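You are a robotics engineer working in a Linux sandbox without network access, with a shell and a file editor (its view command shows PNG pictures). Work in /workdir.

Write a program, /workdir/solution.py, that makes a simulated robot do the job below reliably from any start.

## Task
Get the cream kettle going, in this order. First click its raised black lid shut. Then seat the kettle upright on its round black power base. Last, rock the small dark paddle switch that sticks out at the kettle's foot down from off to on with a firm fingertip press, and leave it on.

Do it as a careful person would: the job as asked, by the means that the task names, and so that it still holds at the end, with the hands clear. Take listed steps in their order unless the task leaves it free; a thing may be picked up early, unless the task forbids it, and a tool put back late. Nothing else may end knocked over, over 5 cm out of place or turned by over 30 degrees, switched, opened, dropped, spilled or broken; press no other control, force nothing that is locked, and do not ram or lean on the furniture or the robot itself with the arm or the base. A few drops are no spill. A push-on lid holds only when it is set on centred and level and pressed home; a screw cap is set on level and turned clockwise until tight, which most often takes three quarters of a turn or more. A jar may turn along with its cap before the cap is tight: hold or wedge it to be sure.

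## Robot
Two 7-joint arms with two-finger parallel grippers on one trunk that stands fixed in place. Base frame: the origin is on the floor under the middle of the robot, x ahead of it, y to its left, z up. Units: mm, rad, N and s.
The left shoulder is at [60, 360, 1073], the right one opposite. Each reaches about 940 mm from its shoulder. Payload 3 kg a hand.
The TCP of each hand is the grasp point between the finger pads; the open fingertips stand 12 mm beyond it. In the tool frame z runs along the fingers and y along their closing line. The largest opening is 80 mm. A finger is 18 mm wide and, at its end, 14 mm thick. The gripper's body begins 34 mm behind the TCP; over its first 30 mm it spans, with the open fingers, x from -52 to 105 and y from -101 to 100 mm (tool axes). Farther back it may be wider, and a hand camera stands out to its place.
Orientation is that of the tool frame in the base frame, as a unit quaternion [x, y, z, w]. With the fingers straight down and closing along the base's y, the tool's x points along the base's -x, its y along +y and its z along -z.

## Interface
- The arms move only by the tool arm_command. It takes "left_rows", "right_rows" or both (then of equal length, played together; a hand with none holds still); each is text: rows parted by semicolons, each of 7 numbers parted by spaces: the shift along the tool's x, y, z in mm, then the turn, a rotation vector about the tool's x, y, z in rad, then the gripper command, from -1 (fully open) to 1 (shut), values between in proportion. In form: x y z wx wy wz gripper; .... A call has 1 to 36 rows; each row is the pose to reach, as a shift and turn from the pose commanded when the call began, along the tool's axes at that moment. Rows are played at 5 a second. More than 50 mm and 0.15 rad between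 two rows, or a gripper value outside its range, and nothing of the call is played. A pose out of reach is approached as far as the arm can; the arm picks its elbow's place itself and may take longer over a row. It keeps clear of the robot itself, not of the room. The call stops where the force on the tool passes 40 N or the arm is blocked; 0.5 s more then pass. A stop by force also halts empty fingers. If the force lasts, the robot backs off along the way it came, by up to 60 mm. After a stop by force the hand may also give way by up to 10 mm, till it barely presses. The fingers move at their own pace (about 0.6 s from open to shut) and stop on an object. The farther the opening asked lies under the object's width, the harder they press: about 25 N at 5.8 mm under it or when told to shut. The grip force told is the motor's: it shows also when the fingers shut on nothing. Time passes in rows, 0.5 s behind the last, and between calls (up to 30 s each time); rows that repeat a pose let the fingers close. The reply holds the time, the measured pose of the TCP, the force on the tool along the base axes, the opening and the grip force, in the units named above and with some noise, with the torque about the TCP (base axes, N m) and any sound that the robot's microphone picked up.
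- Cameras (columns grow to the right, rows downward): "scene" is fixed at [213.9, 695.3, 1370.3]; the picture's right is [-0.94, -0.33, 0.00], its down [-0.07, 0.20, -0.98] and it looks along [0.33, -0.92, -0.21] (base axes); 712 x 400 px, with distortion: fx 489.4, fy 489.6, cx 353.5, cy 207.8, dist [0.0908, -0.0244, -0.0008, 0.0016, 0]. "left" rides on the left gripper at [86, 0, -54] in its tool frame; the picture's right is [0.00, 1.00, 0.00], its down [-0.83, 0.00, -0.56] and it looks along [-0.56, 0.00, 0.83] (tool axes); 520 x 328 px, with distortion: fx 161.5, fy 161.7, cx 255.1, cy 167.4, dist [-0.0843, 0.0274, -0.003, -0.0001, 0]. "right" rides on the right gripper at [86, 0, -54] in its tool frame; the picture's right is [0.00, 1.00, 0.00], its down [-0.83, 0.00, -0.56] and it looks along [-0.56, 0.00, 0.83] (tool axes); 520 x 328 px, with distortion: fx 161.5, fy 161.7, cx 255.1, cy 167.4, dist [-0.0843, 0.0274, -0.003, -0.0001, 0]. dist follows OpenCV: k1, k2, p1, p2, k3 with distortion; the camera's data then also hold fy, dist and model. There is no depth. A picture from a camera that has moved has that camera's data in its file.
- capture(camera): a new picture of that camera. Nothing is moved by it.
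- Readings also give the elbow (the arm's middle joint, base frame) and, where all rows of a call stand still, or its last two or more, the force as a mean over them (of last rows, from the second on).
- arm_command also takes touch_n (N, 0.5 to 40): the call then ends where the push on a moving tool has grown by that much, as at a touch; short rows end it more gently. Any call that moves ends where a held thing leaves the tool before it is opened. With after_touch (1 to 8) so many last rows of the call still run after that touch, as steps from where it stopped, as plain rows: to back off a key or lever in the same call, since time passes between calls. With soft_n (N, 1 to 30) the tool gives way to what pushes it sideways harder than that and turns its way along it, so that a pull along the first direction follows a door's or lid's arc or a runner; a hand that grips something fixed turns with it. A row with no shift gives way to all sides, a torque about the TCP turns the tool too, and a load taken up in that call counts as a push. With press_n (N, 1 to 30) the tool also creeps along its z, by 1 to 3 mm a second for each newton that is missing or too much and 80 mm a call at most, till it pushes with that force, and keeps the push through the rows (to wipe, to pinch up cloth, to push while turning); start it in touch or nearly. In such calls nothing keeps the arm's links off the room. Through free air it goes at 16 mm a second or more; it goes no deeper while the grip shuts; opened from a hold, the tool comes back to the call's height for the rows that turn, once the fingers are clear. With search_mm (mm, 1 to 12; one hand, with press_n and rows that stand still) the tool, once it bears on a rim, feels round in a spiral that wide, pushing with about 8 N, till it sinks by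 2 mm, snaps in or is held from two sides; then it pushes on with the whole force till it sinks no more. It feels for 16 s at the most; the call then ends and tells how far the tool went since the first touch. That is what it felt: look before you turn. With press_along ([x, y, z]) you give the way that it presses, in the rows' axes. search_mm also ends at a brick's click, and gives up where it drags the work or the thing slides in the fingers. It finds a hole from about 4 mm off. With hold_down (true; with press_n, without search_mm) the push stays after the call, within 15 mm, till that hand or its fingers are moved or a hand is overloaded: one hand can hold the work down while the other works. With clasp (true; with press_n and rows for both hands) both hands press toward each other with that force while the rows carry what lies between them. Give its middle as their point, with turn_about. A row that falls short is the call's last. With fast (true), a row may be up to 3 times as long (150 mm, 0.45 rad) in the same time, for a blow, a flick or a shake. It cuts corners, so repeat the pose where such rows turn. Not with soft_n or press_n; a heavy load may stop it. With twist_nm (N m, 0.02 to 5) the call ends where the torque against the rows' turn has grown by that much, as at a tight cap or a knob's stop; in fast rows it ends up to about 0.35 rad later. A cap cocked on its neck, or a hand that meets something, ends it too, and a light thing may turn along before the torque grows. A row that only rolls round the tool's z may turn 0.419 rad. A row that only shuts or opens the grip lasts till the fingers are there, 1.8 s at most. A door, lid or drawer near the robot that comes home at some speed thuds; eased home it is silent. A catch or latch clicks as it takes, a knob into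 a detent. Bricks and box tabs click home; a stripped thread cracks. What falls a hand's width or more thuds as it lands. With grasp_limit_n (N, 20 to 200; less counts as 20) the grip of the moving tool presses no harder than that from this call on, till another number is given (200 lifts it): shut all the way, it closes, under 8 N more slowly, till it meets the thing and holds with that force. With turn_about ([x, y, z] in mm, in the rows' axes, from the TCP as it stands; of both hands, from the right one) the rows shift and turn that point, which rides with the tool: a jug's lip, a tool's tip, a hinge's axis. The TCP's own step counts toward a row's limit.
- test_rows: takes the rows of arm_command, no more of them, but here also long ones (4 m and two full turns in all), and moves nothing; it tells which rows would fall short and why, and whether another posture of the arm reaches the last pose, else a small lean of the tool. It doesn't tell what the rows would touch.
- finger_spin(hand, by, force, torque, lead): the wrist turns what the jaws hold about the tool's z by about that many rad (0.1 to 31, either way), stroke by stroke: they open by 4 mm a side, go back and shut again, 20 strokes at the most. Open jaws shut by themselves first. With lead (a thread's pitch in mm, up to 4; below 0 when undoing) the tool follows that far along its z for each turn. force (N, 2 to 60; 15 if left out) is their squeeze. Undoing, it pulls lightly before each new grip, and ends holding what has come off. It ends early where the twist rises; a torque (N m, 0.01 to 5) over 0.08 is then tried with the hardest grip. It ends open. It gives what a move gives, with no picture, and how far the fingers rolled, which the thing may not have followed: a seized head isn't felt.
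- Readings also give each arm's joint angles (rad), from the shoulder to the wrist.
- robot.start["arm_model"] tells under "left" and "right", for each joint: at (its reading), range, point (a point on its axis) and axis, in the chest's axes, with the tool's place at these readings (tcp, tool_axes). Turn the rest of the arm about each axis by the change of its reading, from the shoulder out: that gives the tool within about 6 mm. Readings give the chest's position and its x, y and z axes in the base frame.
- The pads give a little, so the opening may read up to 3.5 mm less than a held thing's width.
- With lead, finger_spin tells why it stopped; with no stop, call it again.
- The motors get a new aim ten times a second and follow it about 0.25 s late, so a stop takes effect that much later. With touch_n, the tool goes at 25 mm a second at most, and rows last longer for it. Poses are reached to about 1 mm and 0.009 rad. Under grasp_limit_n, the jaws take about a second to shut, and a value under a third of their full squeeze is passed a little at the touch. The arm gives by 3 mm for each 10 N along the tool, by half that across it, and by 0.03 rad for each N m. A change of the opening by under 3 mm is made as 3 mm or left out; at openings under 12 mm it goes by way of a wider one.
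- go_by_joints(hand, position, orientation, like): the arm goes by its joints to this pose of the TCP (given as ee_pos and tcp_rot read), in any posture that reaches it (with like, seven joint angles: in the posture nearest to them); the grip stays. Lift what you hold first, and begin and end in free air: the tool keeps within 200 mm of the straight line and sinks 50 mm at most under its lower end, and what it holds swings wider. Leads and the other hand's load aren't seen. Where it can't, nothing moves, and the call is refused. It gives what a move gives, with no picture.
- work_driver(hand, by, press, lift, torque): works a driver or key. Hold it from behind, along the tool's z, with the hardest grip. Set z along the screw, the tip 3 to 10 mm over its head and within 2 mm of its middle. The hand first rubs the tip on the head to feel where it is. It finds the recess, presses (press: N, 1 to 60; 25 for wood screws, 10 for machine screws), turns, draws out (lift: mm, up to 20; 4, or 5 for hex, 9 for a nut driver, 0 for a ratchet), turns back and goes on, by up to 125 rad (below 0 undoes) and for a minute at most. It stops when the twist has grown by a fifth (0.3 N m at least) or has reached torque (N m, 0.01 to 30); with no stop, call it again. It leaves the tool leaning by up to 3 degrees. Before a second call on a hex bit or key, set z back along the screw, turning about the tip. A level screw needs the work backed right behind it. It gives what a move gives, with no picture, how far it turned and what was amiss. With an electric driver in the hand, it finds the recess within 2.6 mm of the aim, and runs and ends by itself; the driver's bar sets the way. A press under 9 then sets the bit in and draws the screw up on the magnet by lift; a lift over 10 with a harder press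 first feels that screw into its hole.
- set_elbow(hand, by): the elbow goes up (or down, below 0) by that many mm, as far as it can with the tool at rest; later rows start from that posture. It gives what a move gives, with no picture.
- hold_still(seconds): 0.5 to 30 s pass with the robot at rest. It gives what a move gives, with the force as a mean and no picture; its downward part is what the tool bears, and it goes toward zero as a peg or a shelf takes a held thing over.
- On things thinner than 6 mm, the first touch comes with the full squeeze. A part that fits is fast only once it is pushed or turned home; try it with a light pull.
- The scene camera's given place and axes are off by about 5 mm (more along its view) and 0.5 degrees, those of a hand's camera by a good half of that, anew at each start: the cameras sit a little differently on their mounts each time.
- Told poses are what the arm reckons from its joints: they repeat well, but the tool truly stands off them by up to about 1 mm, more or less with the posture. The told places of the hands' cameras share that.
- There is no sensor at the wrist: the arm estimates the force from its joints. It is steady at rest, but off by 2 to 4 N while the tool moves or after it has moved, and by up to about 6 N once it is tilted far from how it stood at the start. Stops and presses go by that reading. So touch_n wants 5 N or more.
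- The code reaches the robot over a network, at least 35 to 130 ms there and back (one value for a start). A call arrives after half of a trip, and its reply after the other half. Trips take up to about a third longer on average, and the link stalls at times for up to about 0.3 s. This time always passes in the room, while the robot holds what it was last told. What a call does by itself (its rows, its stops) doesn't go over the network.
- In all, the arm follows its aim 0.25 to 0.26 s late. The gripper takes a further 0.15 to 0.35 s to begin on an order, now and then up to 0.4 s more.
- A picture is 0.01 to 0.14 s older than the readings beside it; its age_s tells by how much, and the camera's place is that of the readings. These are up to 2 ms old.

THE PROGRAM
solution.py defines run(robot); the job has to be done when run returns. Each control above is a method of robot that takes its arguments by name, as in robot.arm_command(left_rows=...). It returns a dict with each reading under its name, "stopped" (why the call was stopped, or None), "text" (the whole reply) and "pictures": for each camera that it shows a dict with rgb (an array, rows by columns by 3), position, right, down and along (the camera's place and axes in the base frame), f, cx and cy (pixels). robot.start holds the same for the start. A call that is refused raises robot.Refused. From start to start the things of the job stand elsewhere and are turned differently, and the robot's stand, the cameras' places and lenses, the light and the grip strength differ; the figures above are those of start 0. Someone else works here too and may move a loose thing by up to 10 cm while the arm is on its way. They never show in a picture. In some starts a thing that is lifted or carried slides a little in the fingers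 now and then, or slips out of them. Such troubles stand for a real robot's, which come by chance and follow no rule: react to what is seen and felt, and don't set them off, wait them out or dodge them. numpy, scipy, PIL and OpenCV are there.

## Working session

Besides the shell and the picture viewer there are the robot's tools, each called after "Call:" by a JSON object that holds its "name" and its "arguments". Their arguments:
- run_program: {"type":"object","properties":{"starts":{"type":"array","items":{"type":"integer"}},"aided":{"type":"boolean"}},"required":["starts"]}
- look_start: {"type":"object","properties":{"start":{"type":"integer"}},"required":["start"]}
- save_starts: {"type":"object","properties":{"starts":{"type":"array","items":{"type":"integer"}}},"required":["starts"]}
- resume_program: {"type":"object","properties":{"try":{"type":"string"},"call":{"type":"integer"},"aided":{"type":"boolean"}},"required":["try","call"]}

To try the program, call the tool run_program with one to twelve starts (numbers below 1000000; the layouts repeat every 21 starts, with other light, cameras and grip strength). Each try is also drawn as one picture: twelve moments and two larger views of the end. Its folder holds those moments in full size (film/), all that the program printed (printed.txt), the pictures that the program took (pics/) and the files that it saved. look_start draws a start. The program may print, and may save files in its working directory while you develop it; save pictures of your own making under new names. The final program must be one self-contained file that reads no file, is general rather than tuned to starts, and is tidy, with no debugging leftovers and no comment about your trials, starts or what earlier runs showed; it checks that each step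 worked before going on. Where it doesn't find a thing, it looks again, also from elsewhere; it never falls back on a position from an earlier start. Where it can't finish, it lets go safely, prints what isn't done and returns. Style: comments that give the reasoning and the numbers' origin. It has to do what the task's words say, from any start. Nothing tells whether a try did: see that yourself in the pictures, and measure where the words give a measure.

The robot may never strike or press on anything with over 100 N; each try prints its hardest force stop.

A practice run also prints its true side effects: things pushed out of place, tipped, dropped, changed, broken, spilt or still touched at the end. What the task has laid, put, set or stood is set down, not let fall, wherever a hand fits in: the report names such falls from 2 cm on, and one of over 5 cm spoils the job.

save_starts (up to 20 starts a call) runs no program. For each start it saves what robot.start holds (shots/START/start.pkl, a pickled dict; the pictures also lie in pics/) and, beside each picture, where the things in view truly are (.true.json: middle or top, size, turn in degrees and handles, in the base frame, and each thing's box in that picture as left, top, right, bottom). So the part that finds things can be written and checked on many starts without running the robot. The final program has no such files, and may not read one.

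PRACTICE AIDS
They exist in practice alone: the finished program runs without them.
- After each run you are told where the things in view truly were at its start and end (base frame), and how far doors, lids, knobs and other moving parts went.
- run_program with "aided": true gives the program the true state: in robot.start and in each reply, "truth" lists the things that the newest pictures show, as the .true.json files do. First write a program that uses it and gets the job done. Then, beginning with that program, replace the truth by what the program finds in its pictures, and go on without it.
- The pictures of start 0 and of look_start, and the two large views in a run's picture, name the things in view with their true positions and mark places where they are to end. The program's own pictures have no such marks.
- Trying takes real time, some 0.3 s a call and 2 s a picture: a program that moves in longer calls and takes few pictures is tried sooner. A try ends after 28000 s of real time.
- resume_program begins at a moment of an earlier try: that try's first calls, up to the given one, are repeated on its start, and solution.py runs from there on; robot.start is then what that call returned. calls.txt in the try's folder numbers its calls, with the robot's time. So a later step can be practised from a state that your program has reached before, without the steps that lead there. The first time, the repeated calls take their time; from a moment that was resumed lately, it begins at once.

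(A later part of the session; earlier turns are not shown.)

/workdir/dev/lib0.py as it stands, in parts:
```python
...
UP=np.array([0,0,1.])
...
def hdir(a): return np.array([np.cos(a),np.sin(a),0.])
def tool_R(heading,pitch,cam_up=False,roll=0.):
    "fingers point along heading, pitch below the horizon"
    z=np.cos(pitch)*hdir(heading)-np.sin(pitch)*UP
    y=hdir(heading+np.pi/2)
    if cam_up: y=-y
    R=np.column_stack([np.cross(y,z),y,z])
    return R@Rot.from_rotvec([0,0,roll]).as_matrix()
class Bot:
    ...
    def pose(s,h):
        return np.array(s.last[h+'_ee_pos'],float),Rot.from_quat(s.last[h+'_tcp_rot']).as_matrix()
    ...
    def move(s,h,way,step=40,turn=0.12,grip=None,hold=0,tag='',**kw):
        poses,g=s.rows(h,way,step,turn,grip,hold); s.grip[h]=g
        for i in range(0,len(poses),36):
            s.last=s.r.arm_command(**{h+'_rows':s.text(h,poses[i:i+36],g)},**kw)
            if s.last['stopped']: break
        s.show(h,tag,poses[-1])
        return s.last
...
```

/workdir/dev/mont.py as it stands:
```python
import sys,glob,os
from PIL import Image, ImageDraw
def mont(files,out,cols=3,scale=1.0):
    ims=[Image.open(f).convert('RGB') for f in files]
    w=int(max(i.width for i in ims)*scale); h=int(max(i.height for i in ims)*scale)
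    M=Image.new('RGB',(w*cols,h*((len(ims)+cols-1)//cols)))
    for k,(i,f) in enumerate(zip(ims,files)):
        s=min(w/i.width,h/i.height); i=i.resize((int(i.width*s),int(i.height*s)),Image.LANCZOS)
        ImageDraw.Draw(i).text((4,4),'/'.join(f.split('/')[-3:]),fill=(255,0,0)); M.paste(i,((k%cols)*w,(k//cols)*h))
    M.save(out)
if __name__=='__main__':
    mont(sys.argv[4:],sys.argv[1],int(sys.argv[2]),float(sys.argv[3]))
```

Call:
{"name": "run_program", "arguments": {"starts": [4,16], "aided": true}}

```text
start 4: the program ran to its end; ended at 32 s after 27 calls; force stops 0; side effects: none; picture: runs/007_start4/film.png
truly, at the start (base frame, mm): kettle lid middle [527.0, -121.0, 1176.0], turned to 81.8 degrees (shut 0.0, open 82.0); kettle middle [549.0, -120.0, 1018.0], turned -180.0 degrees; kettle base top [844.0, 18.0, 937.0], turned -164.0 degrees; kettle switch middle [525.0, -23.0, 942.0], turned to 0.0 degrees (shut 0.0, open 14.0)
truly, at the end (base frame, mm): kettle lid middle [527.0, -121.0, 1176.0], turned to 81.8 degrees (shut 0.0, open 82.0); kettle middle [549.0, -120.0, 1018.0], turned -180.0 degrees; kettle base top [844.0, 18.0, 937.0], turned -164.0 degrees; kettle switch middle [525.0, -23.0, 942.0], turned to 0.0 degrees (shut 0.0, open 14.0); tea mug middle [596.0, 133.0, 964.0], turned -105.0 degrees; candle drawer middle [691.0, 33.0, 732.0], slid to 0.0 (shut 0.0, open 457.0)
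truly, parts that move: kettle lid turns from 0 (shut) to 82 (open) degrees: 81.8 at the start, 81.8 to 81.8 on the way, 81.8 at the end; kettle switch turns from 0 (shut) to 14 (open) degrees: 0 at the start, 0 to 0 on the way, 0 at the end; blender drive turns from 0 (shut) to 180 (open) degrees: -0 at the start, -0 to -0 on the way, -0 at the end; blender speed dial turns from 0 (shut) to 120 (open) degrees: 0 at the start, 0 to 0 on the way, 0 at the end; candle drawer slides from 0 (shut) to 457 (open) mm: 0 at the start, 0 to 0 on the way, 0 at the end
=[ 550.6   50.6 1219.9] err [ 0.1  0.6 -0.1] 0.009 F=[-0.1, 0.3, 1.5] T=[0.05, -0.01, -0.05] gap=80.0 gf=0.0 stop=None
   q [0.407, -0.058, 0.164, 1.801, -0.035, 1.22, 0.237] [112.8, 323.0, 1393.2]
       d [[549.0, -120.0, 1018.0], -180.0, 0, [920.0, 1116.0]]
[e] t=11.6 p=[ 489.4   29.9 1110.6] err [-1.1 -0.1  0.6] 0.005 F=[0.4, 0.7, 1.4] T=[0.05, 0.19, 0.1] gap=80.0 gf=0.0 stop=None
   q [0.506, -0.194, 0.115, 2.283, 0.248, 0.75, -0.585] [71.8, 341.8, 1399.1]
       e [[549.0, -120.0, 1018.0], -180.0, 0, [920.0, 1116.0]]
[f] t=12.8 p=[ 450.7  -10.3 1040.1] err [ 0.2 -0.3  0.1] 0.007 F=[0.0, 0.6, -0.2] T=[-0.04, -0.02, 0.08] gap=80.0 gf=0.2 stop=None
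   q [0.51, -0.101, 0.243, 2.349, 0.087, 0.637, -0.176] [92.0, 319.0, 1394.8]
       f [[549.0, -120.0, 1018.0], -180.0, 0, [920.0, 1116.0]]
[g] t=23.2 p=[ 410.6 -119.6 1170.4] err [0.1 0.4 0.4] 0.007 F=[-1.3, -1.6, 3.5] T=[0.08, 0.48, 0.2] gap=80.0 gf=0.0 stop=None
   q [0.527, -0.091, 0.625, 2.168, -1.407, 1.019, -1.152] [69.1, 299.0, 1393.8]
       g [[549.0, -120.0, 1018.0], -180.0, 0, [920.0, 1116.0]]
[h] t=24.6 p=[ 390.1 -120.6 1059.4] err [-0.4 -0.6 -0.6] 0.003 F=[-0.8, -2.3, 4.5] T=[-0.02, 0.69, 0.4] gap=80.0 gf=0.1 stop=None
   q [0.679, 0.206, 0.635, 2.285, -1.852, 1.494, -0.695] [130.1, 240.9, 1369.2]
       h [[549.0, -120.0, 1018.0], -180.0, 0, [920.0, 1116.0]]
[i] t=26.4 p=[ 410.9  -10.1 1059.9] err [ 0.4 -0.1 -0.1] 0.006 F=[-1.9, -0.2, 3.1] T=[0.16, 0.52, 0.26] gap=80.0 gf=0.1 stop=None
   q [0.485, -0.262, 0.415, 2.719, -2.794, 0.913, -0.113] [37.0, 335.1, 1398.0]
       i [[549.0, -120.0, 1018.0], -180.0, 0, [920.0, 1116.0]]
[j] t=27.3 p=[ 415.3   -6.  1062.2] err [-65.2 -56.  -27.8] 0.409 F=[-1.3, 0.7, 2.8] T=[0.14, 0.47, 0.01] gap=80.0 gf=0.0 stop=None
   q [0.476, -0.269, 0.398, 2.716, -2.854, 0.888, -0.086] [36.0, 337.0, 1397.9]
       j [[549.0, -120.0, 1018.0], -180.0, 0, [920.0, 1116.0]]
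[k] t=30.4 p=[ 389.9 -189.6 1060.7] err [-0.6  0.4  0.7] 0.006 F=[-1.8, -1.6, 6.6] T=[-0.39, 1.0, 0.09] gap=80.0 gf=0.1 stop=None
   q [0.881, 0.658, 0.63, 1.689, -1.679, 2.011, -0.866] [179.1, 138.9, 1282.0]
       k [[549.0, -120.0, 1018.0], -180.0, 0, [920.0, 1116.0]]
[l] t=31.8 p=[ 391.  -120.3 1009.8] err [ 0.5 -0.3 -0.2] 0.006 F=[-2.5, -2.7, 4.8] T=[0.11, 0.76, 0.43] gap=80.0 gf=0.1 stop=None
   q [0.677, 0.335, 0.642, 2.283, -1.92, 1.573, -0.613] [159.0, 216.9, 1350.1]
       l [[549.0, -120.0, 1018.0], -180.0, 0, [920.0, 1116.0]]
       end [[549.0, -120.0, 1018.0], -180.0, 0, [920.0, 1116.0]]

start 16: the program ran to its end; ended at 32 s after 27 calls; force stops 0; side effects: none; picture: runs/007_start16/film.png
truly, at the start (base frame, mm): kettle lid middle [527.0, -120.0, 1176.0], turned to 81.8 degrees (shut 0.0, open 82.0); kettle middle [549.0, -120.0, 1018.0], turned -180.0 degrees; kettle base top [795.0, -28.0, 937.0], turned -121.0 degrees; kettle switch middle [525.0, -23.0, 942.0], turned to 0.0 degrees (shut 0.0, open 14.0); blender lid middle [800.0, 350.0, 1282.0], turned -90.0 degrees; tea mug middle [595.0, 134.0, 964.0], turned -105.0 degrees; blender jug middle [800.0, 325.0, 1173.0], turned -90.0 degrees
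truly, at the end (base frame, mm): kettle lid middle [527.0, -120.0, 1176.0], turned to 81.8 degrees (shut 0.0, open 82.0); kettle middle [549.0, -120.0, 1018.0], turned -180.0 degrees; kettle base top [795.0, -28.0, 937.0], turned -121.0 degrees; kettle switch middle [525.0, -23.0, 942.0], turned to 0.0 degrees (shut 0.0, open 14.0); tea mug middle [595.0, 134.0, 964.0], turned -105.0 degrees; kettle base middle [795.0, -28.0, 931.0], turned 79.0 degrees; candle drawer middle [691.0, 33.0, 732.0], slid to 0.0 (shut 0.0, open 457.0)
truly, parts that move: kettle lid turns from 0 (shut) to 82 (open) degrees: 81.8 at the start, 81.8 to 81.8 on the way, 81.8 at the end; kettle switch turns from 0 (shut) to 14 (open) degrees: 0 at the start, 0 to 0 on the way, 0 at the end; blender speed dial turns from 0 (shut) to 120 (open) degrees: 0 at the start, 0 to 0 on the way, 0 at the end; kitchen window right handle turns from 0 (shut) to 90 (open) degrees: 0 at the start, 0 to 0 on the way, 0 at the end; candle drawer slides from 0 (shut) to 457 (open) mm: 0 at the start, 0 to 0 on the way, 0 at the end
549.7   50.1 1220.6] err [-0.8  0.1  0.6] 0.005 F=[1.4, -0.6, -1.7] T=[0.2, -0.04, 0.28] gap=80.0 gf=0.1 stop=None
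   q [0.337, -0.056, 0.232, 1.796, -0.03, 1.227, 0.23] [113.2, 321.1, 1393.0]
       d [[549.0, -120.0, 1018.0], -180.0, 0, [920.0, 1116.0]]
[e] t=11.0 p=[ 490.6   29.7 1110.6] err [ 0.1 -0.3  0.6] 0.004 F=[2.1, 0.6, -1.5] T=[0.06, -0.03, 0.1] gap=80.0 gf=0.0 stop=None
   q [0.44, -0.194, 0.178, 2.279, 0.262, 0.752, -0.592] [71.0, 339.0, 1398.9]
       e [[549.0, -120.0, 1018.0], -180.0, 0, [920.0, 1116.0]]
[f] t=12.3 p=[ 450.2  -10.1 1039.6] err [-0.3 -0.1 -0.4] 0.008 F=[1.9, -0.1, -0.8] T=[0.08, -0.02, 0.11] gap=80.0 gf=0.0 stop=None
   q [0.445, -0.105, 0.307, 2.353, 0.101, 0.635, -0.185] [89.9, 318.0, 1396.0]
       f [[549.0, -120.0, 1018.0], -180.0, 0, [920.0, 1116.0]]
[g] t=22.8 p=[ 409.6 -120.2 1170.6] err [-0.9 -0.2  0.6] 0.009 F=[1.8, 0.2, -1.3] T=[0.06, -0.13, 0.24] gap=80.0 gf=0.1 stop=None
   q [0.456, -0.096, 0.693, 2.168, -1.401, 1.012, -1.152] [66.0, 298.1, 1394.1]
       g [[549.0, -120.0, 1018.0], -180.0, 0, [920.0, 1116.0]]
[h] t=24.4 p=[ 390.5 -119.4 1060.9] err [0.  0.6 0.9] 0.003 F=[2.8, 0.4, -0.7] T=[0.13, -0.07, 0.3] gap=80.0 gf=0.1 stop=None
   q [0.559, 0.222, 0.759, 2.288, -1.868, 1.518, -0.705] [138.2, 244.0, 1368.0]
       h [[549.0, -120.0, 1018.0], -180.0, 0, [920.0, 1116.0]]
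[i] t=26.3 p=[ 410.3   -9.2 1059.2] err [-0.2  0.8 -0.8] 0.007 F=[2.5, 1.5, -3.3] T=[-0.35, -0.47, -0.15] gap=80.0 gf=0.0 stop=None
   q [0.372, -0.278, 0.531, 2.717, -2.798, 0.892, -0.077] [28.0, 328.1, 1396.0]
       i [[549.0, -120.0, 1018.0], -180.0, 0, [920.0, 1116.0]]
[j] t=27.4 p=[ 415.4   -6.  1061.5] err [-65.1 -56.  -28.5] 0.407 F=[2.2, 0.1, -3.3] T=[-0.42, -0.28, 0.18] gap=80.0 gf=0.0 stop=None
   q [0.108, -0.339, 0.782, 2.709, -2.859, 0.857, 0.054] [3.8, 308.1, 1391.0]
       j [[549.0, -120.0, 1018.0], -180.0, 0, [920.0, 1116.0]]
[k] t=30.5 p=[ 390.4 -188.9 1059.3] err [-0.1  1.1 -0.7] 0.003 F=[2.2, 0.9, -1.3] T=[0.08, -0.43, 0.14] gap=80.0 gf=0.0 stop=None
   q [0.677, 0.787, 0.918, 1.7, -1.862, 2.168, -0.895] [221.2, 146.0, 1261.1]
       k [[549.0, -120.0, 1018.0], -180.0, 0, [920.0, 1116.0]]
[l] t=32.2 p=[ 391.2 -121.  1010.3] err [ 0.7 -1.   0.3] 0.005 F=[3.0, 0.6, -1.6] T=[-0.09, -0.25, 0.25] gap=80.0 gf=0.1 stop=None
   q [0.321, 0.496, 1.03, 2.293, -2.046, 1.752, -0.684] [215.9, 233.9, 1331.0]
       l [[549.0, -120.0, 1018.0], -180.0, 0, [920.0, 1116.0]]
       end [[549.0, -120.0, 1018.0], -180.0, 0, [920.0, 1116.0]]
```

```bash
cd /workdir; python3 dev/mont.py m.png 3 1.0 $(ls runs/007_start16/pics/*left.png | grep -v 000_)
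```

```text
(no output)
```

View /workdir/m.png

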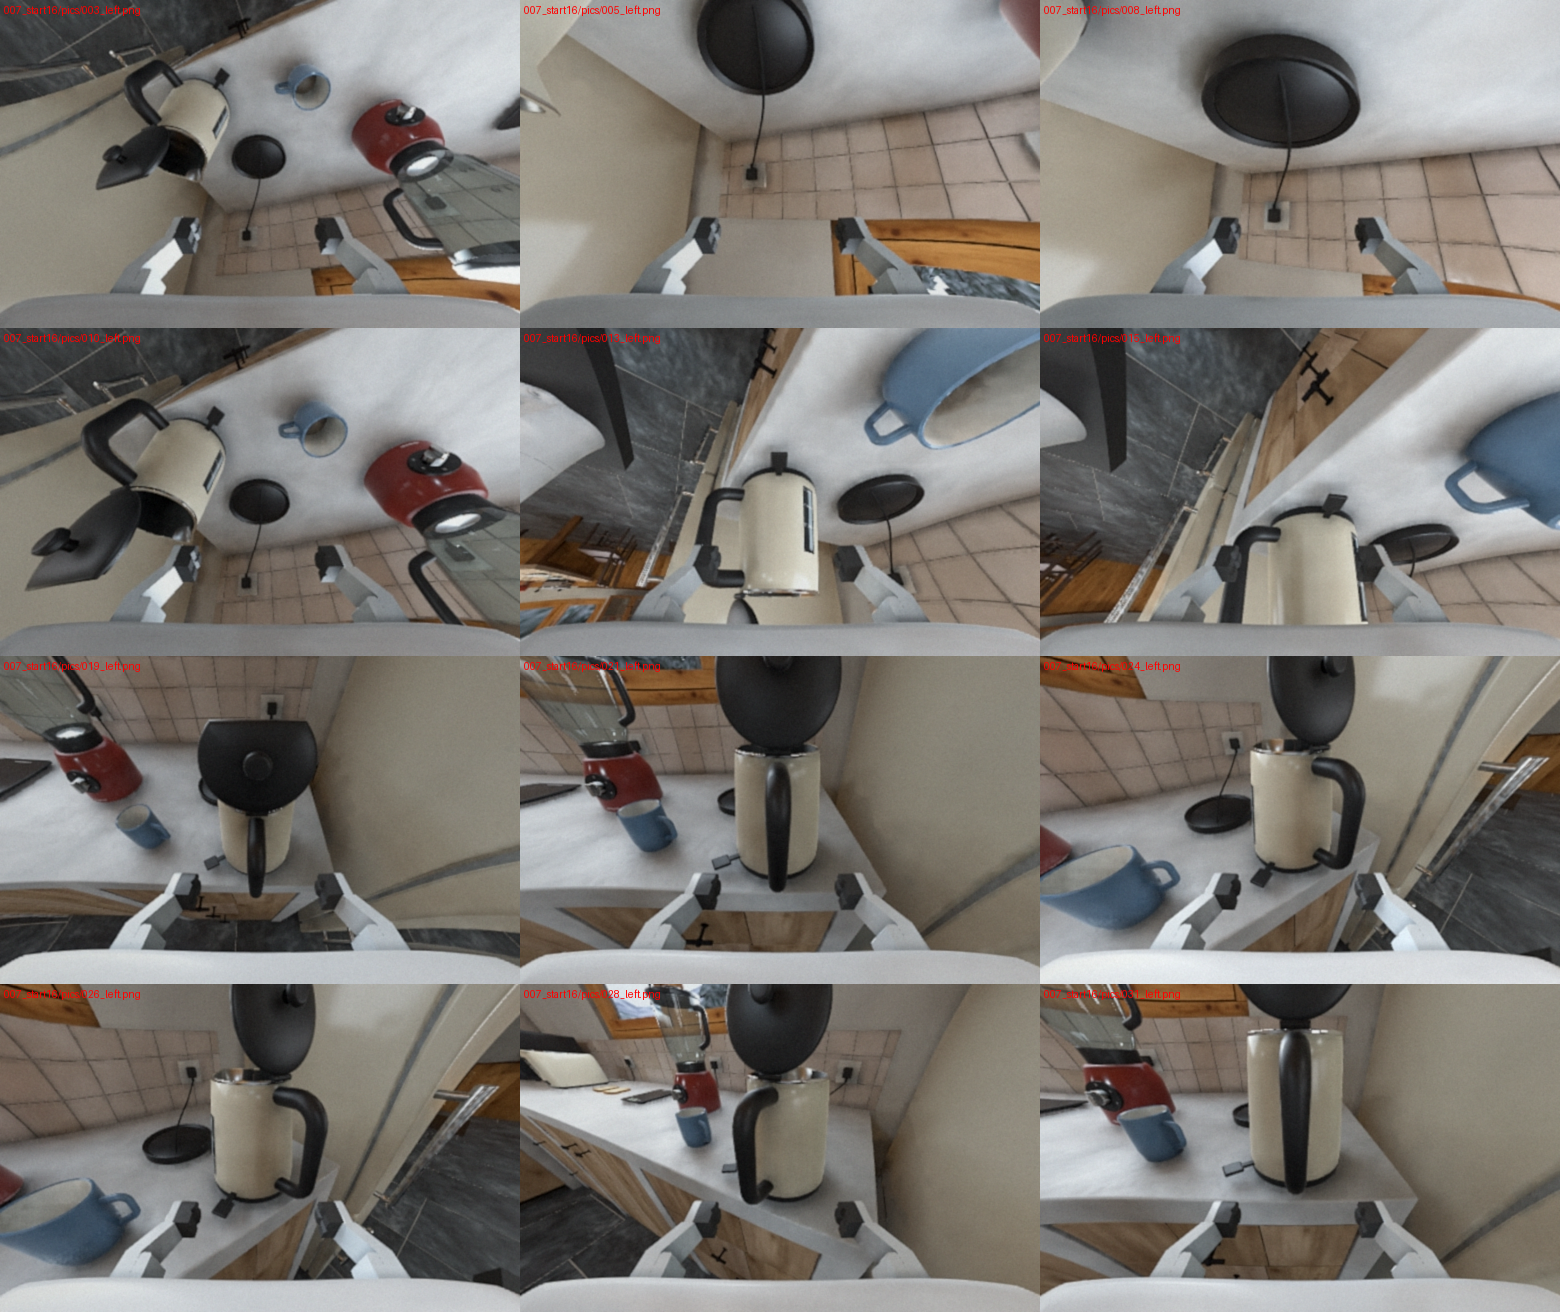

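```bash
cd /workdir; cat > dev/kin.py <<'E'
import numpy as np
from scipy.spatial.transform import Rotation as Rot
class Chain:
    def __init__(s,start,h):
        m=start['arm_model'][h]; o=np.array(start['chest position']); A=np.array(start['chest axes']).T
        s.at=np.array(m['at']); s.lo,s.hi=np.array(m['range']).T
        s.pt=np.array(m['point'])@A.T+o; s.ax=np.array(m['axis'])@A.T; s.ax/=np.linalg.norm(s.ax,axis=1)[:,None]
        s.tcp=A@m['tcp']+o; s.R=A@np.array(m['tool_axes']).T
    def fk(s,q):
        n=len(q); R=np.tile(np.eye(3),(n,1,1)); t=np.zeros((n,3)); P=[];X=[]
        for j in range(7):
            P.append(R@s.pt[j]+t); X.append(R@s.ax[j])
            R=R@Rot.from_rotvec(np.outer(q[:,j]-s.at[j],s.ax[j])).as_matrix()
            t=P[-1]-R@s.pt[j]
        return R@s.tcp+t,R@s.R,np.stack(P,1),np.stack(X,1)
    def step(s,q,p,R,W=np.ones(7),lam=1e-4):
        tp,tR,P,X=s.fk(q)
        e=np.concatenate([(p-tp)/300,Rot.from_matrix(R@tR.transpose(0,2,1)).as_rotvec()],1)
        J=np.concatenate([np.cross(X,tp[:,None]-P)/300,X],2).transpose(0,2,1)
        JW=J*W
        dq=(JW.transpose(0,2,1)@np.linalg.solve(JW@J.transpose(0,2,1)+lam*np.eye(6),e[...,None]))[...,0]
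        return np.clip(q+dq,s.lo,s.hi),np.linalg.norm(e,axis=1)
E
python3 - <<'E'
import sys; sys.path.insert(0,'dev')
from kin import *; import pickle
np.set_printoptions(precision=2,suppress=True,linewidth=170)
for s in [4,16]:
    st=pickle.load(open(f'shots/{s}/start.pkl','rb')); C=Chain(st,'left')
    L=[r['state'] for t,c,r in pickle.load(open(f'runs/007_start{s}/log.pkl','rb')) if 'state' in r]
    prev=st
    for i,S in enumerate(L):
        q=np.array([prev['left_joint angles']]); p0,R0,_,_=C.fk(q); qt=np.array([S['left_joint angles']]); p1,R1,P1,_=C.fk(qt)
        w=Rot.from_matrix(R0[0].T@R1[0]).as_rotvec()
        for t in np.linspace(0,1,40):
            q,e=C.step(q,p0+(p1-p0)*t,R0@Rot.from_rotvec(w*t).as_matrix())
        print(i,q[0],qt[0],C.fk(q)[2][0,3],P1[0,3],'fk err',p1[0]-S['left_ee_pos'])
        prev=S
E
```

```text
0 [ 0.44 -0.01  0.14  1.54 -0.04  1.45  0.22] [ 0.43 -0.01  0.15  1.54 -0.04  1.45  0.22] [ 126.33  316.47 1389.98] [ 126.33  316.44 1389.97] fk err [ 1.02  0.76 -0.44]
1 [ 0.32  0.32  0.07  1.59 -0.07  0.53  0.08] [ 0.31  0.32  0.07  1.58 -0.07  0.53  0.08] [ 227.17  299.41 1347.1 ] [ 227.4   299.86 1347.06] fk err [0.06 0.64 0.55]
2 [ 0.36  0.48  0.03  1.68 -0.14  0.28  0.15] [ 0.36  0.48  0.04  1.68 -0.14  0.28  0.15] [ 263.53  280.38 1315.83] [ 263.65  280.65 1315.82] fk err [-0.27  0.07  0.5 ]
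3 [ 0.45 -0.06  0.12  1.8  -0.04  1.22  0.24] [ 0.41 -0.06  0.16  1.8  -0.04  1.22  0.24] [ 112.8   323.36 1393.38] [ 112.49  322.79 1393.36] fk err [-0.07 -0.18  0.68]
4 [ 0.51 -0.19  0.11  2.28  0.25  0.75 -0.58] [ 0.51 -0.19  0.12  2.28  0.25  0.75 -0.58] [  72.74  342.73 1399.06] [  72.49  342.33 1399.05] fk err [ 0.32  0.14 -0.34]
5 [ 0.51 -0.1   0.24  2.35  0.09  0.64 -0.18] [ 0.51 -0.1   0.24  2.35  0.09  0.64 -0.18] [  92.14  319.5  1395.64] [  92.05  319.4  1395.64] fk err [ 0.48 -0.39  0.1 ]
6 [ 0.67 -0.08  0.48  2.17 -1.42  1.03 -1.15] [ 0.53 -0.09  0.62  2.17 -1.41  1.02 -1.15] [  72.43  300.96 1394.13] [  68.5   299.28 1393.95] fk err [-0.55 -0.35  0.16]
7 [ 0.63  0.21  0.69  2.29 -1.86  1.5  -0.7 ] [ 0.68  0.21  0.64  2.29 -1.85  1.49 -0.69] [ 133.7   241.6  1368.46] [ 130.17  240.57 1368.9 ] fk err [-0.02  0.18 -0.03]
8 [ 0.49 -0.26  0.41  2.72 -2.79  0.91 -0.11] [ 0.48 -0.26  0.41  2.72 -2.79  0.91 -0.11] [  36.96  335.14 1398.  ] [  36.61  334.8  1397.95] fk err [0.53 0.53 1.04]
9 [ 0.48 -0.27  0.4   2.72 -2.85  0.89 -0.09] [ 0.48 -0.27  0.4   2.72 -2.85  0.89 -0.09] [  35.91  336.55 1398.03] [  35.89  336.53 1398.03] fk err [ 0.23  0.13 -0.19]
10 [ 0.9   0.65  0.61  1.69 -1.67  2.   -0.86] [ 0.88  0.66  0.63  1.69 -1.68  2.01 -0.87] [ 176.26  138.98 1283.53] [ 179.05  139.41 1282.42] fk err [ 0.53 -0.14 -0.39]
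11 [ 0.67  0.34  0.65  2.28 -1.92  1.58 -0.61] [ 0.68  0.34  0.64  2.28 -1.92  1.57 -0.61] [ 159.88  217.78 1349.64] [ 158.67  217.4  1349.88] fk err [ 0.08 -0.2  -0.07]
0 [ 0.35 -0.01  0.23  1.54 -0.04  1.45  0.23] [ 0.35 -0.01  0.23  1.54 -0.04  1.45  0.23] [ 125.21  316.91 1390.1 ] [ 125.21  316.91 1390.1 ] fk err [0.35 0.9  0.2 ]
1 [ 0.31  0.24  0.16  1.7  -0.21  0.52  0.26] [ 0.31  0.24  0.17  1.7  -0.22  0.53  0.26] [ 201.65  300.03 1361.1 ] [ 201.78  300.2  1361.07] fk err [0.18 0.09 0.58]
2 [ 0.39  0.41  0.08  1.78 -0.37  0.27  0.43] [ 0.39  0.41  0.07  1.78 -0.37  0.27  0.43] [ 245.15  277.31 1329.02] [ 245.15  277.29 1329.01] fk err [0.77 1.   0.46]
3 [ 0.35 -0.06  0.22  1.8  -0.03  1.23  0.23] [ 0.34 -0.06  0.23  1.8  -0.03  1.23  0.23] [ 112.86  321.84 1393.01] [ 112.79  321.63 1393.  ] fk err [ 0.84  0.59 -0.16]
4 [ 0.44 -0.19  0.17  2.28  0.26  0.75 -0.59] [ 0.44 -0.19  0.18  2.28  0.26  0.75 -0.59] [  70.96  339.2  1398.74] [  70.83  338.96 1398.73] fk err [0.39 0.49 0.17]
5 [ 0.45 -0.1   0.3   2.35  0.1   0.63 -0.18] [ 0.45 -0.1   0.31  2.35  0.1   0.64 -0.18] [  90.12  318.32 1395.51] [  90.07  318.26 1395.51] fk err [ 0.59  0.62 -0.25]
6 [ 0.6  -0.09  0.55  2.17 -1.41  1.03 -1.15] [ 0.46 -0.1   0.69  2.17 -1.4   1.01 -1.15] [  70.8   300.23 1393.88] [  66.47  298.35 1393.64] fk err [ 0.54  0.4  -0.17]
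7 [ 0.56  0.22  0.75  2.29 -1.87  1.52 -0.7 ] [ 0.56  0.22  0.76  2.29 -1.87  1.52 -0.7 ] [ 138.08  244.06 1368.14] [ 138.56  244.18 1368.06] fk err [ 0.55  0.24 -0.5 ]
8 [ 0.37 -0.28  0.53  2.72 -2.8   0.89 -0.08] [ 0.37 -0.28  0.53  2.72 -2.8   0.89 -0.08] [  28.06  328.09 1396.44] [  27.87  327.88 1396.4 ] fk err [0.39 0.29 0.  ]
9 [ 0.36 -0.28  0.51  2.72 -2.86  0.88 -0.04] [ 0.11 -0.34  0.78  2.71 -2.86  0.86  0.05] [  28.09  329.06 1396.54] [   4.28  307.72 1390.5 ] fk err [ 0.29  0.66 -0.21]
10 [ 0.7   0.77  0.88  1.7  -1.84  2.15 -0.89] [ 0.68  0.79  0.92  1.7  -1.86  2.17 -0.9 ] [ 216.01  145.92 1263.95] [ 221.19  146.76 1260.56] fk err [1.06 0.51 0.24]
11 [ 0.33  0.49  1.02  2.29 -2.04  1.75 -0.68] [ 0.32  0.5   1.03  2.29 -2.05  1.75 -0.68] [ 214.31  233.35 1331.46] [ 216.03  233.88 1330.68] fk err [-0.14 -0.25  0.33]
```

```bash
cd /workdir; cat > dev/e6.py <<'E'
def run(robot):
    b=Bot(robot); h='left'; d=np.radians; S={}
    def upd():
        for t in b.last['truth']:
            S[t['name']+('' if t['name']!='kettle base' or 'top' in t else '2')]=t
    def kp():
        k=S['kettle']; hd=d(k['yaw'])+np.pi; hd=(hd+np.pi)%(2*np.pi)-np.pi; fw=hdir(hd); c=np.array(k['centre'])+31.5*fw; c[2]=k['foot_top_z'][0]
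        return c,hd,fw
    def go(way,tag,cam=(),**kw):
        b.move(h,way,tag=tag,**kw); upd(); k=S['kettle']
        print('      K',k['centre'],k['yaw'],k['tilt'],k['foot_top_z'][0],'lid',S['kettle lid']['now'],'sw',S['kettle switch']['now'],'B',S['kettle base']['top'],S['kettle base']['yaw'])
        for cm in cam:
            r=robot.capture(camera=cm); r['state']={k:v for k,v in b.last.items() if k!='pictures'}; b.log.append((tag,cm,r)); pickle.dump(b.log,open('log.pkl','wb'))
        return b.last['stopped']
    upd(); c,hd,fw=kp()
    b.move('right',[([250,-330,1400],None)],tag='park')
    p=c+UP*380-fw*220
    go([(p,tool_R(hd,d(90),roll=1.5)),(p,tool_R(hd,d(90),True)),(c+UP*300-fw*190,tool_R(hd,d(40),True))],'behind',[h],turn=.14)
    c,hd,fw=kp(); R=tool_R(hd,d(40),True); hinge=c-62*fw+UP*199
    def knob(a,out): a=d(a); return hinge+(np.cos(a)*fw+np.sin(a)*UP)*77+(-np.sin(a)*fw+np.cos(a)*UP)*out-R[:,2]*8
    go([(knob(82,65),R)],'prelid',grip=1)
    go([(knob(a,40),R) for a in (82,70,55,40,25,10)]+[(knob(0,52),R)],'arc',step=12)
    go([(knob(0,25),R)],'presslid',step=3,touch_n=8)
    go([(knob(0,90),R),(c+UP*290-fw*60,tool_R(hd,d(25),True))],'over',[h],grip=-1)
    go([(c+UP*280-fw*190,tool_R(hd,d(20),True)),(c+UP*140-fw*190,tool_R(hd,0,True))],'pre',[h])
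    c,hd,fw=kp(); R=tool_R(hd,0,True); g=c+UP*140-fw*104
    go([(g,R)],'at',step=15)
    go([(g,R)],'g30',grip=0.2)
    for gr in (0.4,0.6,0.8,1.): go([(g,R)],'g',grip=gr)
    go([(g+UP*25,R)],'lift',[h],step=5,hold=2)
    go([(g+UP*45,R)],'lift',step=5,hold=2)
    B=np.array(S['kettle base']['top']); c,hd2,fw2=kp(); p,_=b.pose(h)
    go([(p+(B-c)*[.5,.5,0],R)],'half',step=15)
    B=np.array(S['kettle base']['top']); c,hd2,fw2=kp(); p,_=b.pose(h)
    go([(p+(B-c)*[1,1,0],R)],'carry',[h,'scene'],step=15,hold=2)
    B=np.array(S['kettle base']['top']); c,hd2,fw2=kp(); p,_=b.pose(h)
    go([(p+(B-c)*[1,1,0],R)],'fine',step=15,hold=2)
    p,_=b.pose(h)
    go([(np.r_[p[:2],937+140],R)],'down',step=4,hold=2)
    p,_=b.pose(h)
    go([(p,R)],'open',grip=-1)
    go([(p-fw*90,R)],'back',[h,'scene'],step=20)
    c,hd,fw=kp(); a=hd+d(120); out=hdir(a); pad=c+out*113+UP*26
    R=tool_R(a+np.pi+d(15),d(45))
    p=c-fw*300+UP*300
    go([(p,tool_R(hd,d(60),True)),(p,tool_R(hd-d(10),d(60),roll=1.5)),(p,tool_R(hd-d(20),d(60))),(pad+UP*150-R[:,2]*40,R)],'roll',turn=.14,grip=1)
    tip=pad-R[:,2]*12+UP*6
    go([(tip+UP*25,R)],'presw',[h,'scene'])
    go([(tip-UP*20,R)],'press',step=2,touch_n=12)
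    p,_=b.pose(h)
    go([(p+UP*25,R)],'off',[h,'scene'])
    go([(p+UP*150-R[:,2]*40,R)],'away')
E
cat dev/lib0.py dev/e6.py > solution.py
```

```text
(no output)
```

Call:
{"name": "run_program", "arguments": {"starts": [1], "aided": true}}

```text
start 1: the program ran to its end; ended at 66 s after 38 calls; force stops 0; side effects: none; picture: runs/008_start1/film.png
truly, at the start (base frame, mm): kettle lid middle [577.0, -21.0, 1176.0], turned to 81.8 degrees (shut 0.0, open 82.0); kettle middle [599.0, -20.0, 1018.0], turned -180.0 degrees; kettle base top [841.0, -9.0, 937.0], turned 134.0 degrees; kettle switch middle [575.0, 77.0, 942.0], turned to 0.0 degrees (shut 0.0, open 14.0)
truly, at the end (base frame, mm): kettle lid middle [839.0, -10.0, 1135.0], turned to -0.0 degrees (shut 0.0, open 82.0); kettle middle [811.0, -10.0, 1034.0], turned 180.0 degrees; kettle switch middle [787.0, 86.0, 949.0], turned to 14.0 degrees (shut 0.0, open 14.0); tea mug middle [646.0, 233.0, 964.0], turned -105.0 degrees; kettle base middle [841.0, -9.0, 931.0], turned -26.0 degrees; blender jug middle [850.0, 425.0, 1173.0], turned -90.0 degrees; blender speed dial middle [757.0, 450.0, 1005.0], turned to 0.0 degrees (shut 0.0, open 120.0); kettle base cord middle [1038.0, 2.0, 938.0]; blender middle [850.0, 450.0, 995.0], turned -90.0 degrees; fridge door middle [491.0, -619.0, 1262.0], turned to 0.0 degrees (shut 0.0, open 112.0); candle drawer middle [741.0, 133.0, 732.0], slid to 0.0 (shut 0.0, open 457.0); kettle base plug middle [1133.0, -80.0, 1060.0], turned -90.0 degrees
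truly, parts that move: kettle lid turns from 0 (shut) to 82 (open) degrees: 81.8 at the start, -0 to 81.8 on the way, -0 at the end; kettle switch turns from 0 (shut) to 14 (open) degrees: 0 at the start, 0 to 14 on the way, 14 at the end; fridge door turns from 0 (shut) to 112 (open) degrees: 0 at the start, 0 to 0 on the way, 0 at the end; candle drawer slides from 0 (shut) to 457 (open) mm: 0 at the start, 0 to 0 on the way, 0 at the end; blender speed dial turns from 0 (shut) to 120 (open) degrees: 0 at the start, 0 to 0 on the way, 0 at the end
.11, 1.14, 0.23] gap=0.0 gf=29.6 stop=None
      K [809.0, -9.0, 1053.0] 180.0 2 952.0 lid -0.0 sw 0.0 B [841.0, -9.0, 937.0] 134.0
[fine] t=41.0 p=[ 738.7  -10.3 1104.7] err [-0.5  0.   0.2] 0.004 F=[-0.3, -3.4, -17.6] T=[0.13, 1.15, 0.23] gap=0.0 gf=29.5 stop=None
      K [809.0, -9.0, 1053.0] 180.0 2 952.0 lid -0.0 sw 0.0 B [841.0, -9.0, 937.0] 134.0
[down] t=43.4 p=[ 739.5  -10.5 1082.9] err [ 0.8 -0.2  5.9] 0.021 F=[-1.2, -2.8, -0.7] T=[-0.09, 0.59, 0.29] gap=0.0 gf=29.1 stop=None
      K [811.0, -10.0, 1034.0] 180.0 0 936.0 lid -0.0 sw 0.0 B [841.0, -9.0, 937.0] 134.0
[open] t=46.4 p=[ 738.5  -10.6 1076.5] err [-1.  -0.1 -6.4] 0.021 F=[-0.3, -3.6, -1.9] T=[0.16, 0.13, 0.39] gap=80.0 gf=0.2 stop=None
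      K [811.0, -10.0, 1034.0] 180.0 0 936.0 lid -0.0 sw 0.0 B [841.0, -9.0, 937.0] 134.0
[back] t=48.0 p=[ 650.5  -10.4 1083.6] err [1.  0.1 0.7] 0.002 F=[-0.3, -3.2, -3.5] T=[0.04, -0.14, 0.05] gap=80.0 gf=0.0 stop=None
      K [811.0, -10.0, 1034.0] 180.0 0 936.0 lid -0.0 sw 0.0 B [841.0, -9.0, 937.0] 134.0
[roll] t=56.2 p=[ 765.1  106.9 1141.2] err [-0.9  -0.96  0.92] 0.006 F=[-1.1, -1.4, -1.1] T=[0.17, -0.02, -0.09] gap=0.0 gf=27.7 stop=None
      K [811.0, -10.0, 1034.0] 180.0 0 936.0 lid -0.0 sw 0.0 B [841.0, -9.0, 937.0] 134.0
[presw] t=57.6 p=[ 780.4   94.3 1000.5] err [ 0.4   0.44 -0.99] 0.007 F=[-0.1, -0.5, -0.3] T=[0.0, 0.15, 0.0] gap=0.0 gf=27.5 stop=None
      K [811.0, -10.0, 1034.0] 180.0 0 936.0 lid -0.0 sw 0.0 B [841.0, -9.0, 937.0] 134.0
[press] t=63.4 p=[780.4  94.1 963.9] err [0.4  0.24 7.41] 0.003 F=[-0.5, -0.7, 1.8] T=[-0.15, 0.3, -0.08] gap=0.0 gf=27.8 stop=stopped in row 23 (left hand): the force on the tool changed by as much as was asked; the commanded pose now lies on the row's line, as far along as the tool got
     ['heard: click', "stopped in row 23 (left hand): the force on the tool changed by as much as was asked; the commanded pose now lies on the row's line, as far along as the tool got"]
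      K [811.0, -10.0, 1034.0] 180.0 0 936.0 lid -0.0 sw 14.0 B [841.0, -9.0, 937.0] 134.0
[off] t=64.4 p=[779.8  94.2 988.1] err [-0.6  0.1 -0.8] 0.008 F=[-0.6, -1.1, -0.8] T=[-0.14, 0.02, -0.07] gap=0.0 gf=27.3 stop=None
      K [811.0, -10.0, 1034.0] 180.0 0 936.0 lid -0.0 sw 14.0 B [841.0, -9.0, 937.0] 134.0
[away] t=66.4 p=[ 760.4  114.5 1142.1] err [ 0.    0.4  -0.08] 0.002 F=[0.4, -2.0, -1.2] T=[0.07, -0.05, 0.05] gap=0.0 gf=27.4 stop=None
      K [811.0, -10.0, 1034.0] 180.0 0 936.0 lid -0.0 sw 14.0 B [841.0, -9.0, 937.0] 134.0
```

```bash
cd /workdir; head -36 runs/008_start1/printed.txt | cut -c1-170
```

```text
[park] t=2.0 p=[ 250.2 -330.7 1399.6] err [ 0.2 -0.7 -0.4] 0.003 F=[1.0, 2.2, 0.0] T=[-0.17, 0.24, 0.01] gap=80.0 gf=0.0 stop=None
[behind] t=8.7 p=[ 440.2  -20.1 1220.9] err [-0.3 -0.1  0.9] 0.002 F=[1.4, -0.8, -1.0] T=[0.07, 0.13, -0.02] gap=80.0 gf=0.0 stop=None
      K [599.0, -20.0, 1018.0] -180.0 0 920.0 lid 81.8 sw 0.0 B [841.0, -9.0, 937.0] 134.0
[prelid] t=10.4 p=[ 508.9  -20.2 1208.3] err [ 0.18 -0.2  -1.14] 0.003 F=[0.3, -1.1, -3.2] T=[0.06, -0.19, -0.15] gap=0.0 gf=27.0 stop=None
      K [599.0, -20.0, 1018.0] -180.0 0 920.0 lid 81.8 sw 0.0 B [841.0, -9.0, 937.0] 134.0
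[arc] t=13.8 p=[ 639.2  -19.6 1176.7] err [-0.17  0.4   0.56] 0.003 F=[-0.1, -2.5, -2.5] T=[0.06, -0.16, 0.15] gap=0.0 gf=27.2 stop=None
     ['heard: click']
      K [599.0, -20.0, 1018.0] -180.0 0 920.0 lid -0.0 sw 0.0 B [841.0, -9.0, 937.0] 134.0
[presslid] t=16.2 p=[ 639.5  -20.3 1160.3] err [ 0.13 -0.3  11.16] 0.002 F=[-0.4, -2.4, -0.5] T=[0.03, 0.02, -0.01] gap=0.0 gf=26.6 stop=stopped in row 9 (left hand): the
     ["stopped in row 9 (left hand): the force on the tool changed by as much as was asked; the commanded pose now lies on the row's line, as far along as the tool got"]
      K [599.0, -20.0, 1018.0] -180.0 0 920.0 lid -0.0 sw 0.0 B [841.0, -9.0, 937.0] 134.0
[over] t=17.9 p=[ 570.3  -20.2 1209. ] err [-0.2 -0.2 -1. ] 0.006 F=[-0.2, -1.0, -2.7] T=[0.12, -0.01, 0.21] gap=79.8 gf=0.1 stop=None
      K [599.0, -20.0, 1018.0] -180.0 0 920.0 lid -0.0 sw 0.0 B [841.0, -9.0, 937.0] 134.0
[pre] t=20.4 p=[ 439.8  -19.6 1060.6] err [-0.7  0.4  0.6] 0.003 F=[0.3, -2.8, -3.6] T=[0.14, 0.15, 0.39] gap=79.8 gf=0.2 stop=None
      K [599.0, -20.0, 1018.0] -180.0 0 920.0 lid -0.0 sw 0.0 B [841.0, -9.0, 937.0] 134.0
[at] t=22.4 p=[ 526.1  -19.5 1060.2] err [-0.4  0.5  0.2] 0.004 F=[-0.7, -3.9, -3.9] T=[-0.04, -0.04, 0.27] gap=79.8 gf=0.0 stop=None
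      K [599.0, -20.0, 1018.0] -180.0 0 920.0 lid -0.0 sw 0.0 B [841.0, -9.0, 937.0] 134.0
[g30] t=23.8 p=[ 527.1  -19.6 1059.7] err [ 0.6  0.4 -0.3] 0.005 F=[0.9, -3.0, -4.1] T=[-0.06, -0.04, 0.16] gap=31.9 gf=0.0 stop=None
      K [599.0, -20.0, 1018.0] -180.0 0 920.0 lid -0.0 sw 0.0 B [841.0, -9.0, 937.0] 134.0
[g] t=25.1 p=[ 526.2  -21.  1060.1] err [-0.3 -1.   0.1] 0.004 F=[0.0, -2.0, -2.8] T=[-0.05, 0.07, 0.06] gap=24.1 gf=0.0 stop=None
      K [599.0, -20.0, 1018.0] -180.0 0 920.0 lid -0.0 sw 0.0 B [841.0, -9.0, 937.0] 134.0
[g] t=26.5 p=[ 526.2  -19.7 1060.1] err [-0.3  0.3  0.1] 0.006 F=[0.0, -1.7, -4.1] T=[-0.09, -0.11, -0.03] gap=15.9 gf=0.1 stop=None
      K [599.0, -20.0, 1018.0] -180.0 0 920.0 lid -0.0 sw 0.0 B [841.0, -9.0, 937.0] 134.0
[g] t=27.8 p=[ 526.6  -19.7 1060.1] err [0.1 0.3 0.1] 0.004 F=[0.2, -1.8, -3.4] T=[-0.12, -0.01, 0.02] gap=7.8 gf=0.1 stop=None
      K [599.0, -20.0, 1018.0] -180.0 0 920.0 lid -0.0 sw 0.0 B [841.0, -9.0, 937.0] 134.0
[g] t=29.2 p=[ 526.2  -20.  1060.1] err [-0.3  0.   0.1] 0.009 F=[-0.2, -3.8, -3.1] T=[-0.1, 0.03, 0.1] gap=0.0 gf=28.5 stop=None
      K [599.0, -20.0, 1018.0] 180.0 0 920.0 lid -0.0 sw 0.0 B [841.0, -9.0, 937.0] 134.0
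[lift] t=31.5 p=[ 527.   -20.  1084.8] err [ 0.5  0.  -0.2] 0.008 F=[1.1, -2.4, -16.6] T=[0.03, 1.04, 0.18] gap=0.0 gf=28.7 stop=None
      K [598.0, -19.0, 1034.0] -180.0 1 935.0 lid -0.0 sw 0.0 B [841.0, -9.0, 937.0] 134.0
[lift] t=34.5 p=[ 526.2  -19.8 1104.9] err [-0.3  0.2 -0.1] 0.003 F=[1.0, -3.6, -18.8] T=[0.03, 1.02, 0.33] gap=0.0 gf=29.8 stop=None
      K [598.0, -19.0, 1055.0] 180.0 1 956.0 lid -0.0 sw 0.0 B [841.0, -9.0, 937.0] 134.0
[half] t=36.7 p=[ 631.8  -15.1 1104.9] err [-0.15 -0.3   0.  ] 0.006 F=[0.7, -2.3, -16.9] T=[0.13, 1.19, 0.11] gap=0.0 gf=29.9 stop=None
      K [703.0, -14.0, 1054.0] 180.0 1 954.0 lid -0.0 sw 0.0 B [841.0, -9.0, 937.0] 134.0
[carry] t=39.4 p=[ 738.7  -10.3 1104.5] err [ 0.4 -0.2 -0.4] 0.003 F=[-0.3, -3.4, -17.7] T=[0.11, 1.14, 0.23] gap=0.0 gf=29.6 stop=None
      K [809.0, -9.0, 1053.0] 180.0 2 952.0 lid -0.0 sw 0.0 B [841.0, -9.0, 937.0] 134.0
[fine] t=41.0 p=[ 738.7  -10.3 1104.7] err [-0.5  0.   0.2] 0.004 F=[-0.3, -3.4, -17.6] T=[0.13, 1.15, 0.23] gap=0.0 gf=29.5 stop=None
```

View /workdir/runs/008_start1/film.png

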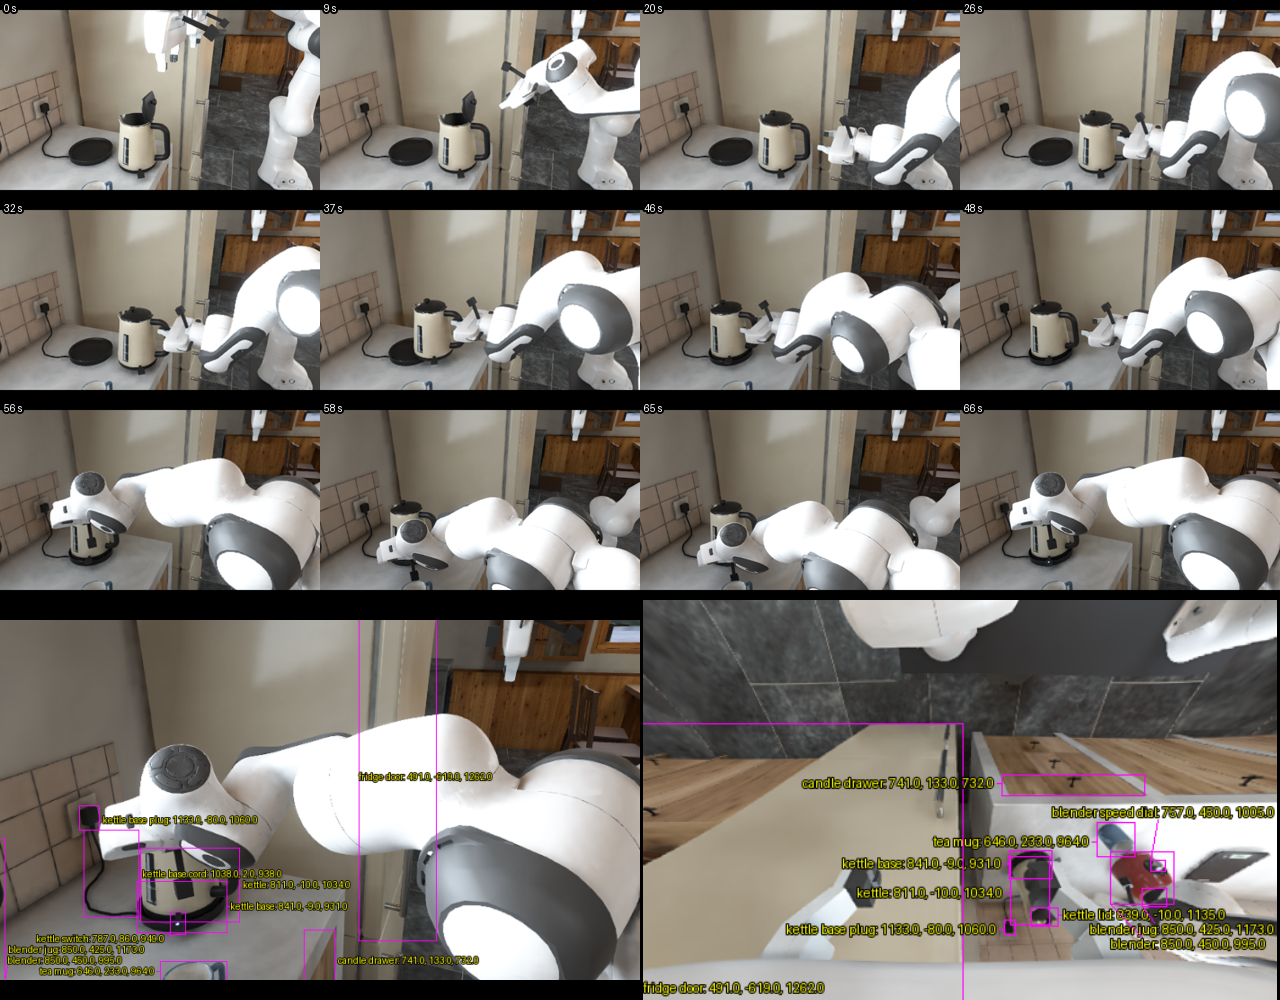

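```bash
cd /workdir; cat > dev/quiet.py <<'E'
import builtins
def print(*a):
    with open('dev.txt','a') as f: builtins.print(*a,file=f)
E
cat dev/quiet.py dev/lib0.py dev/e6.py > solution.py
```

```text
(no output)
```

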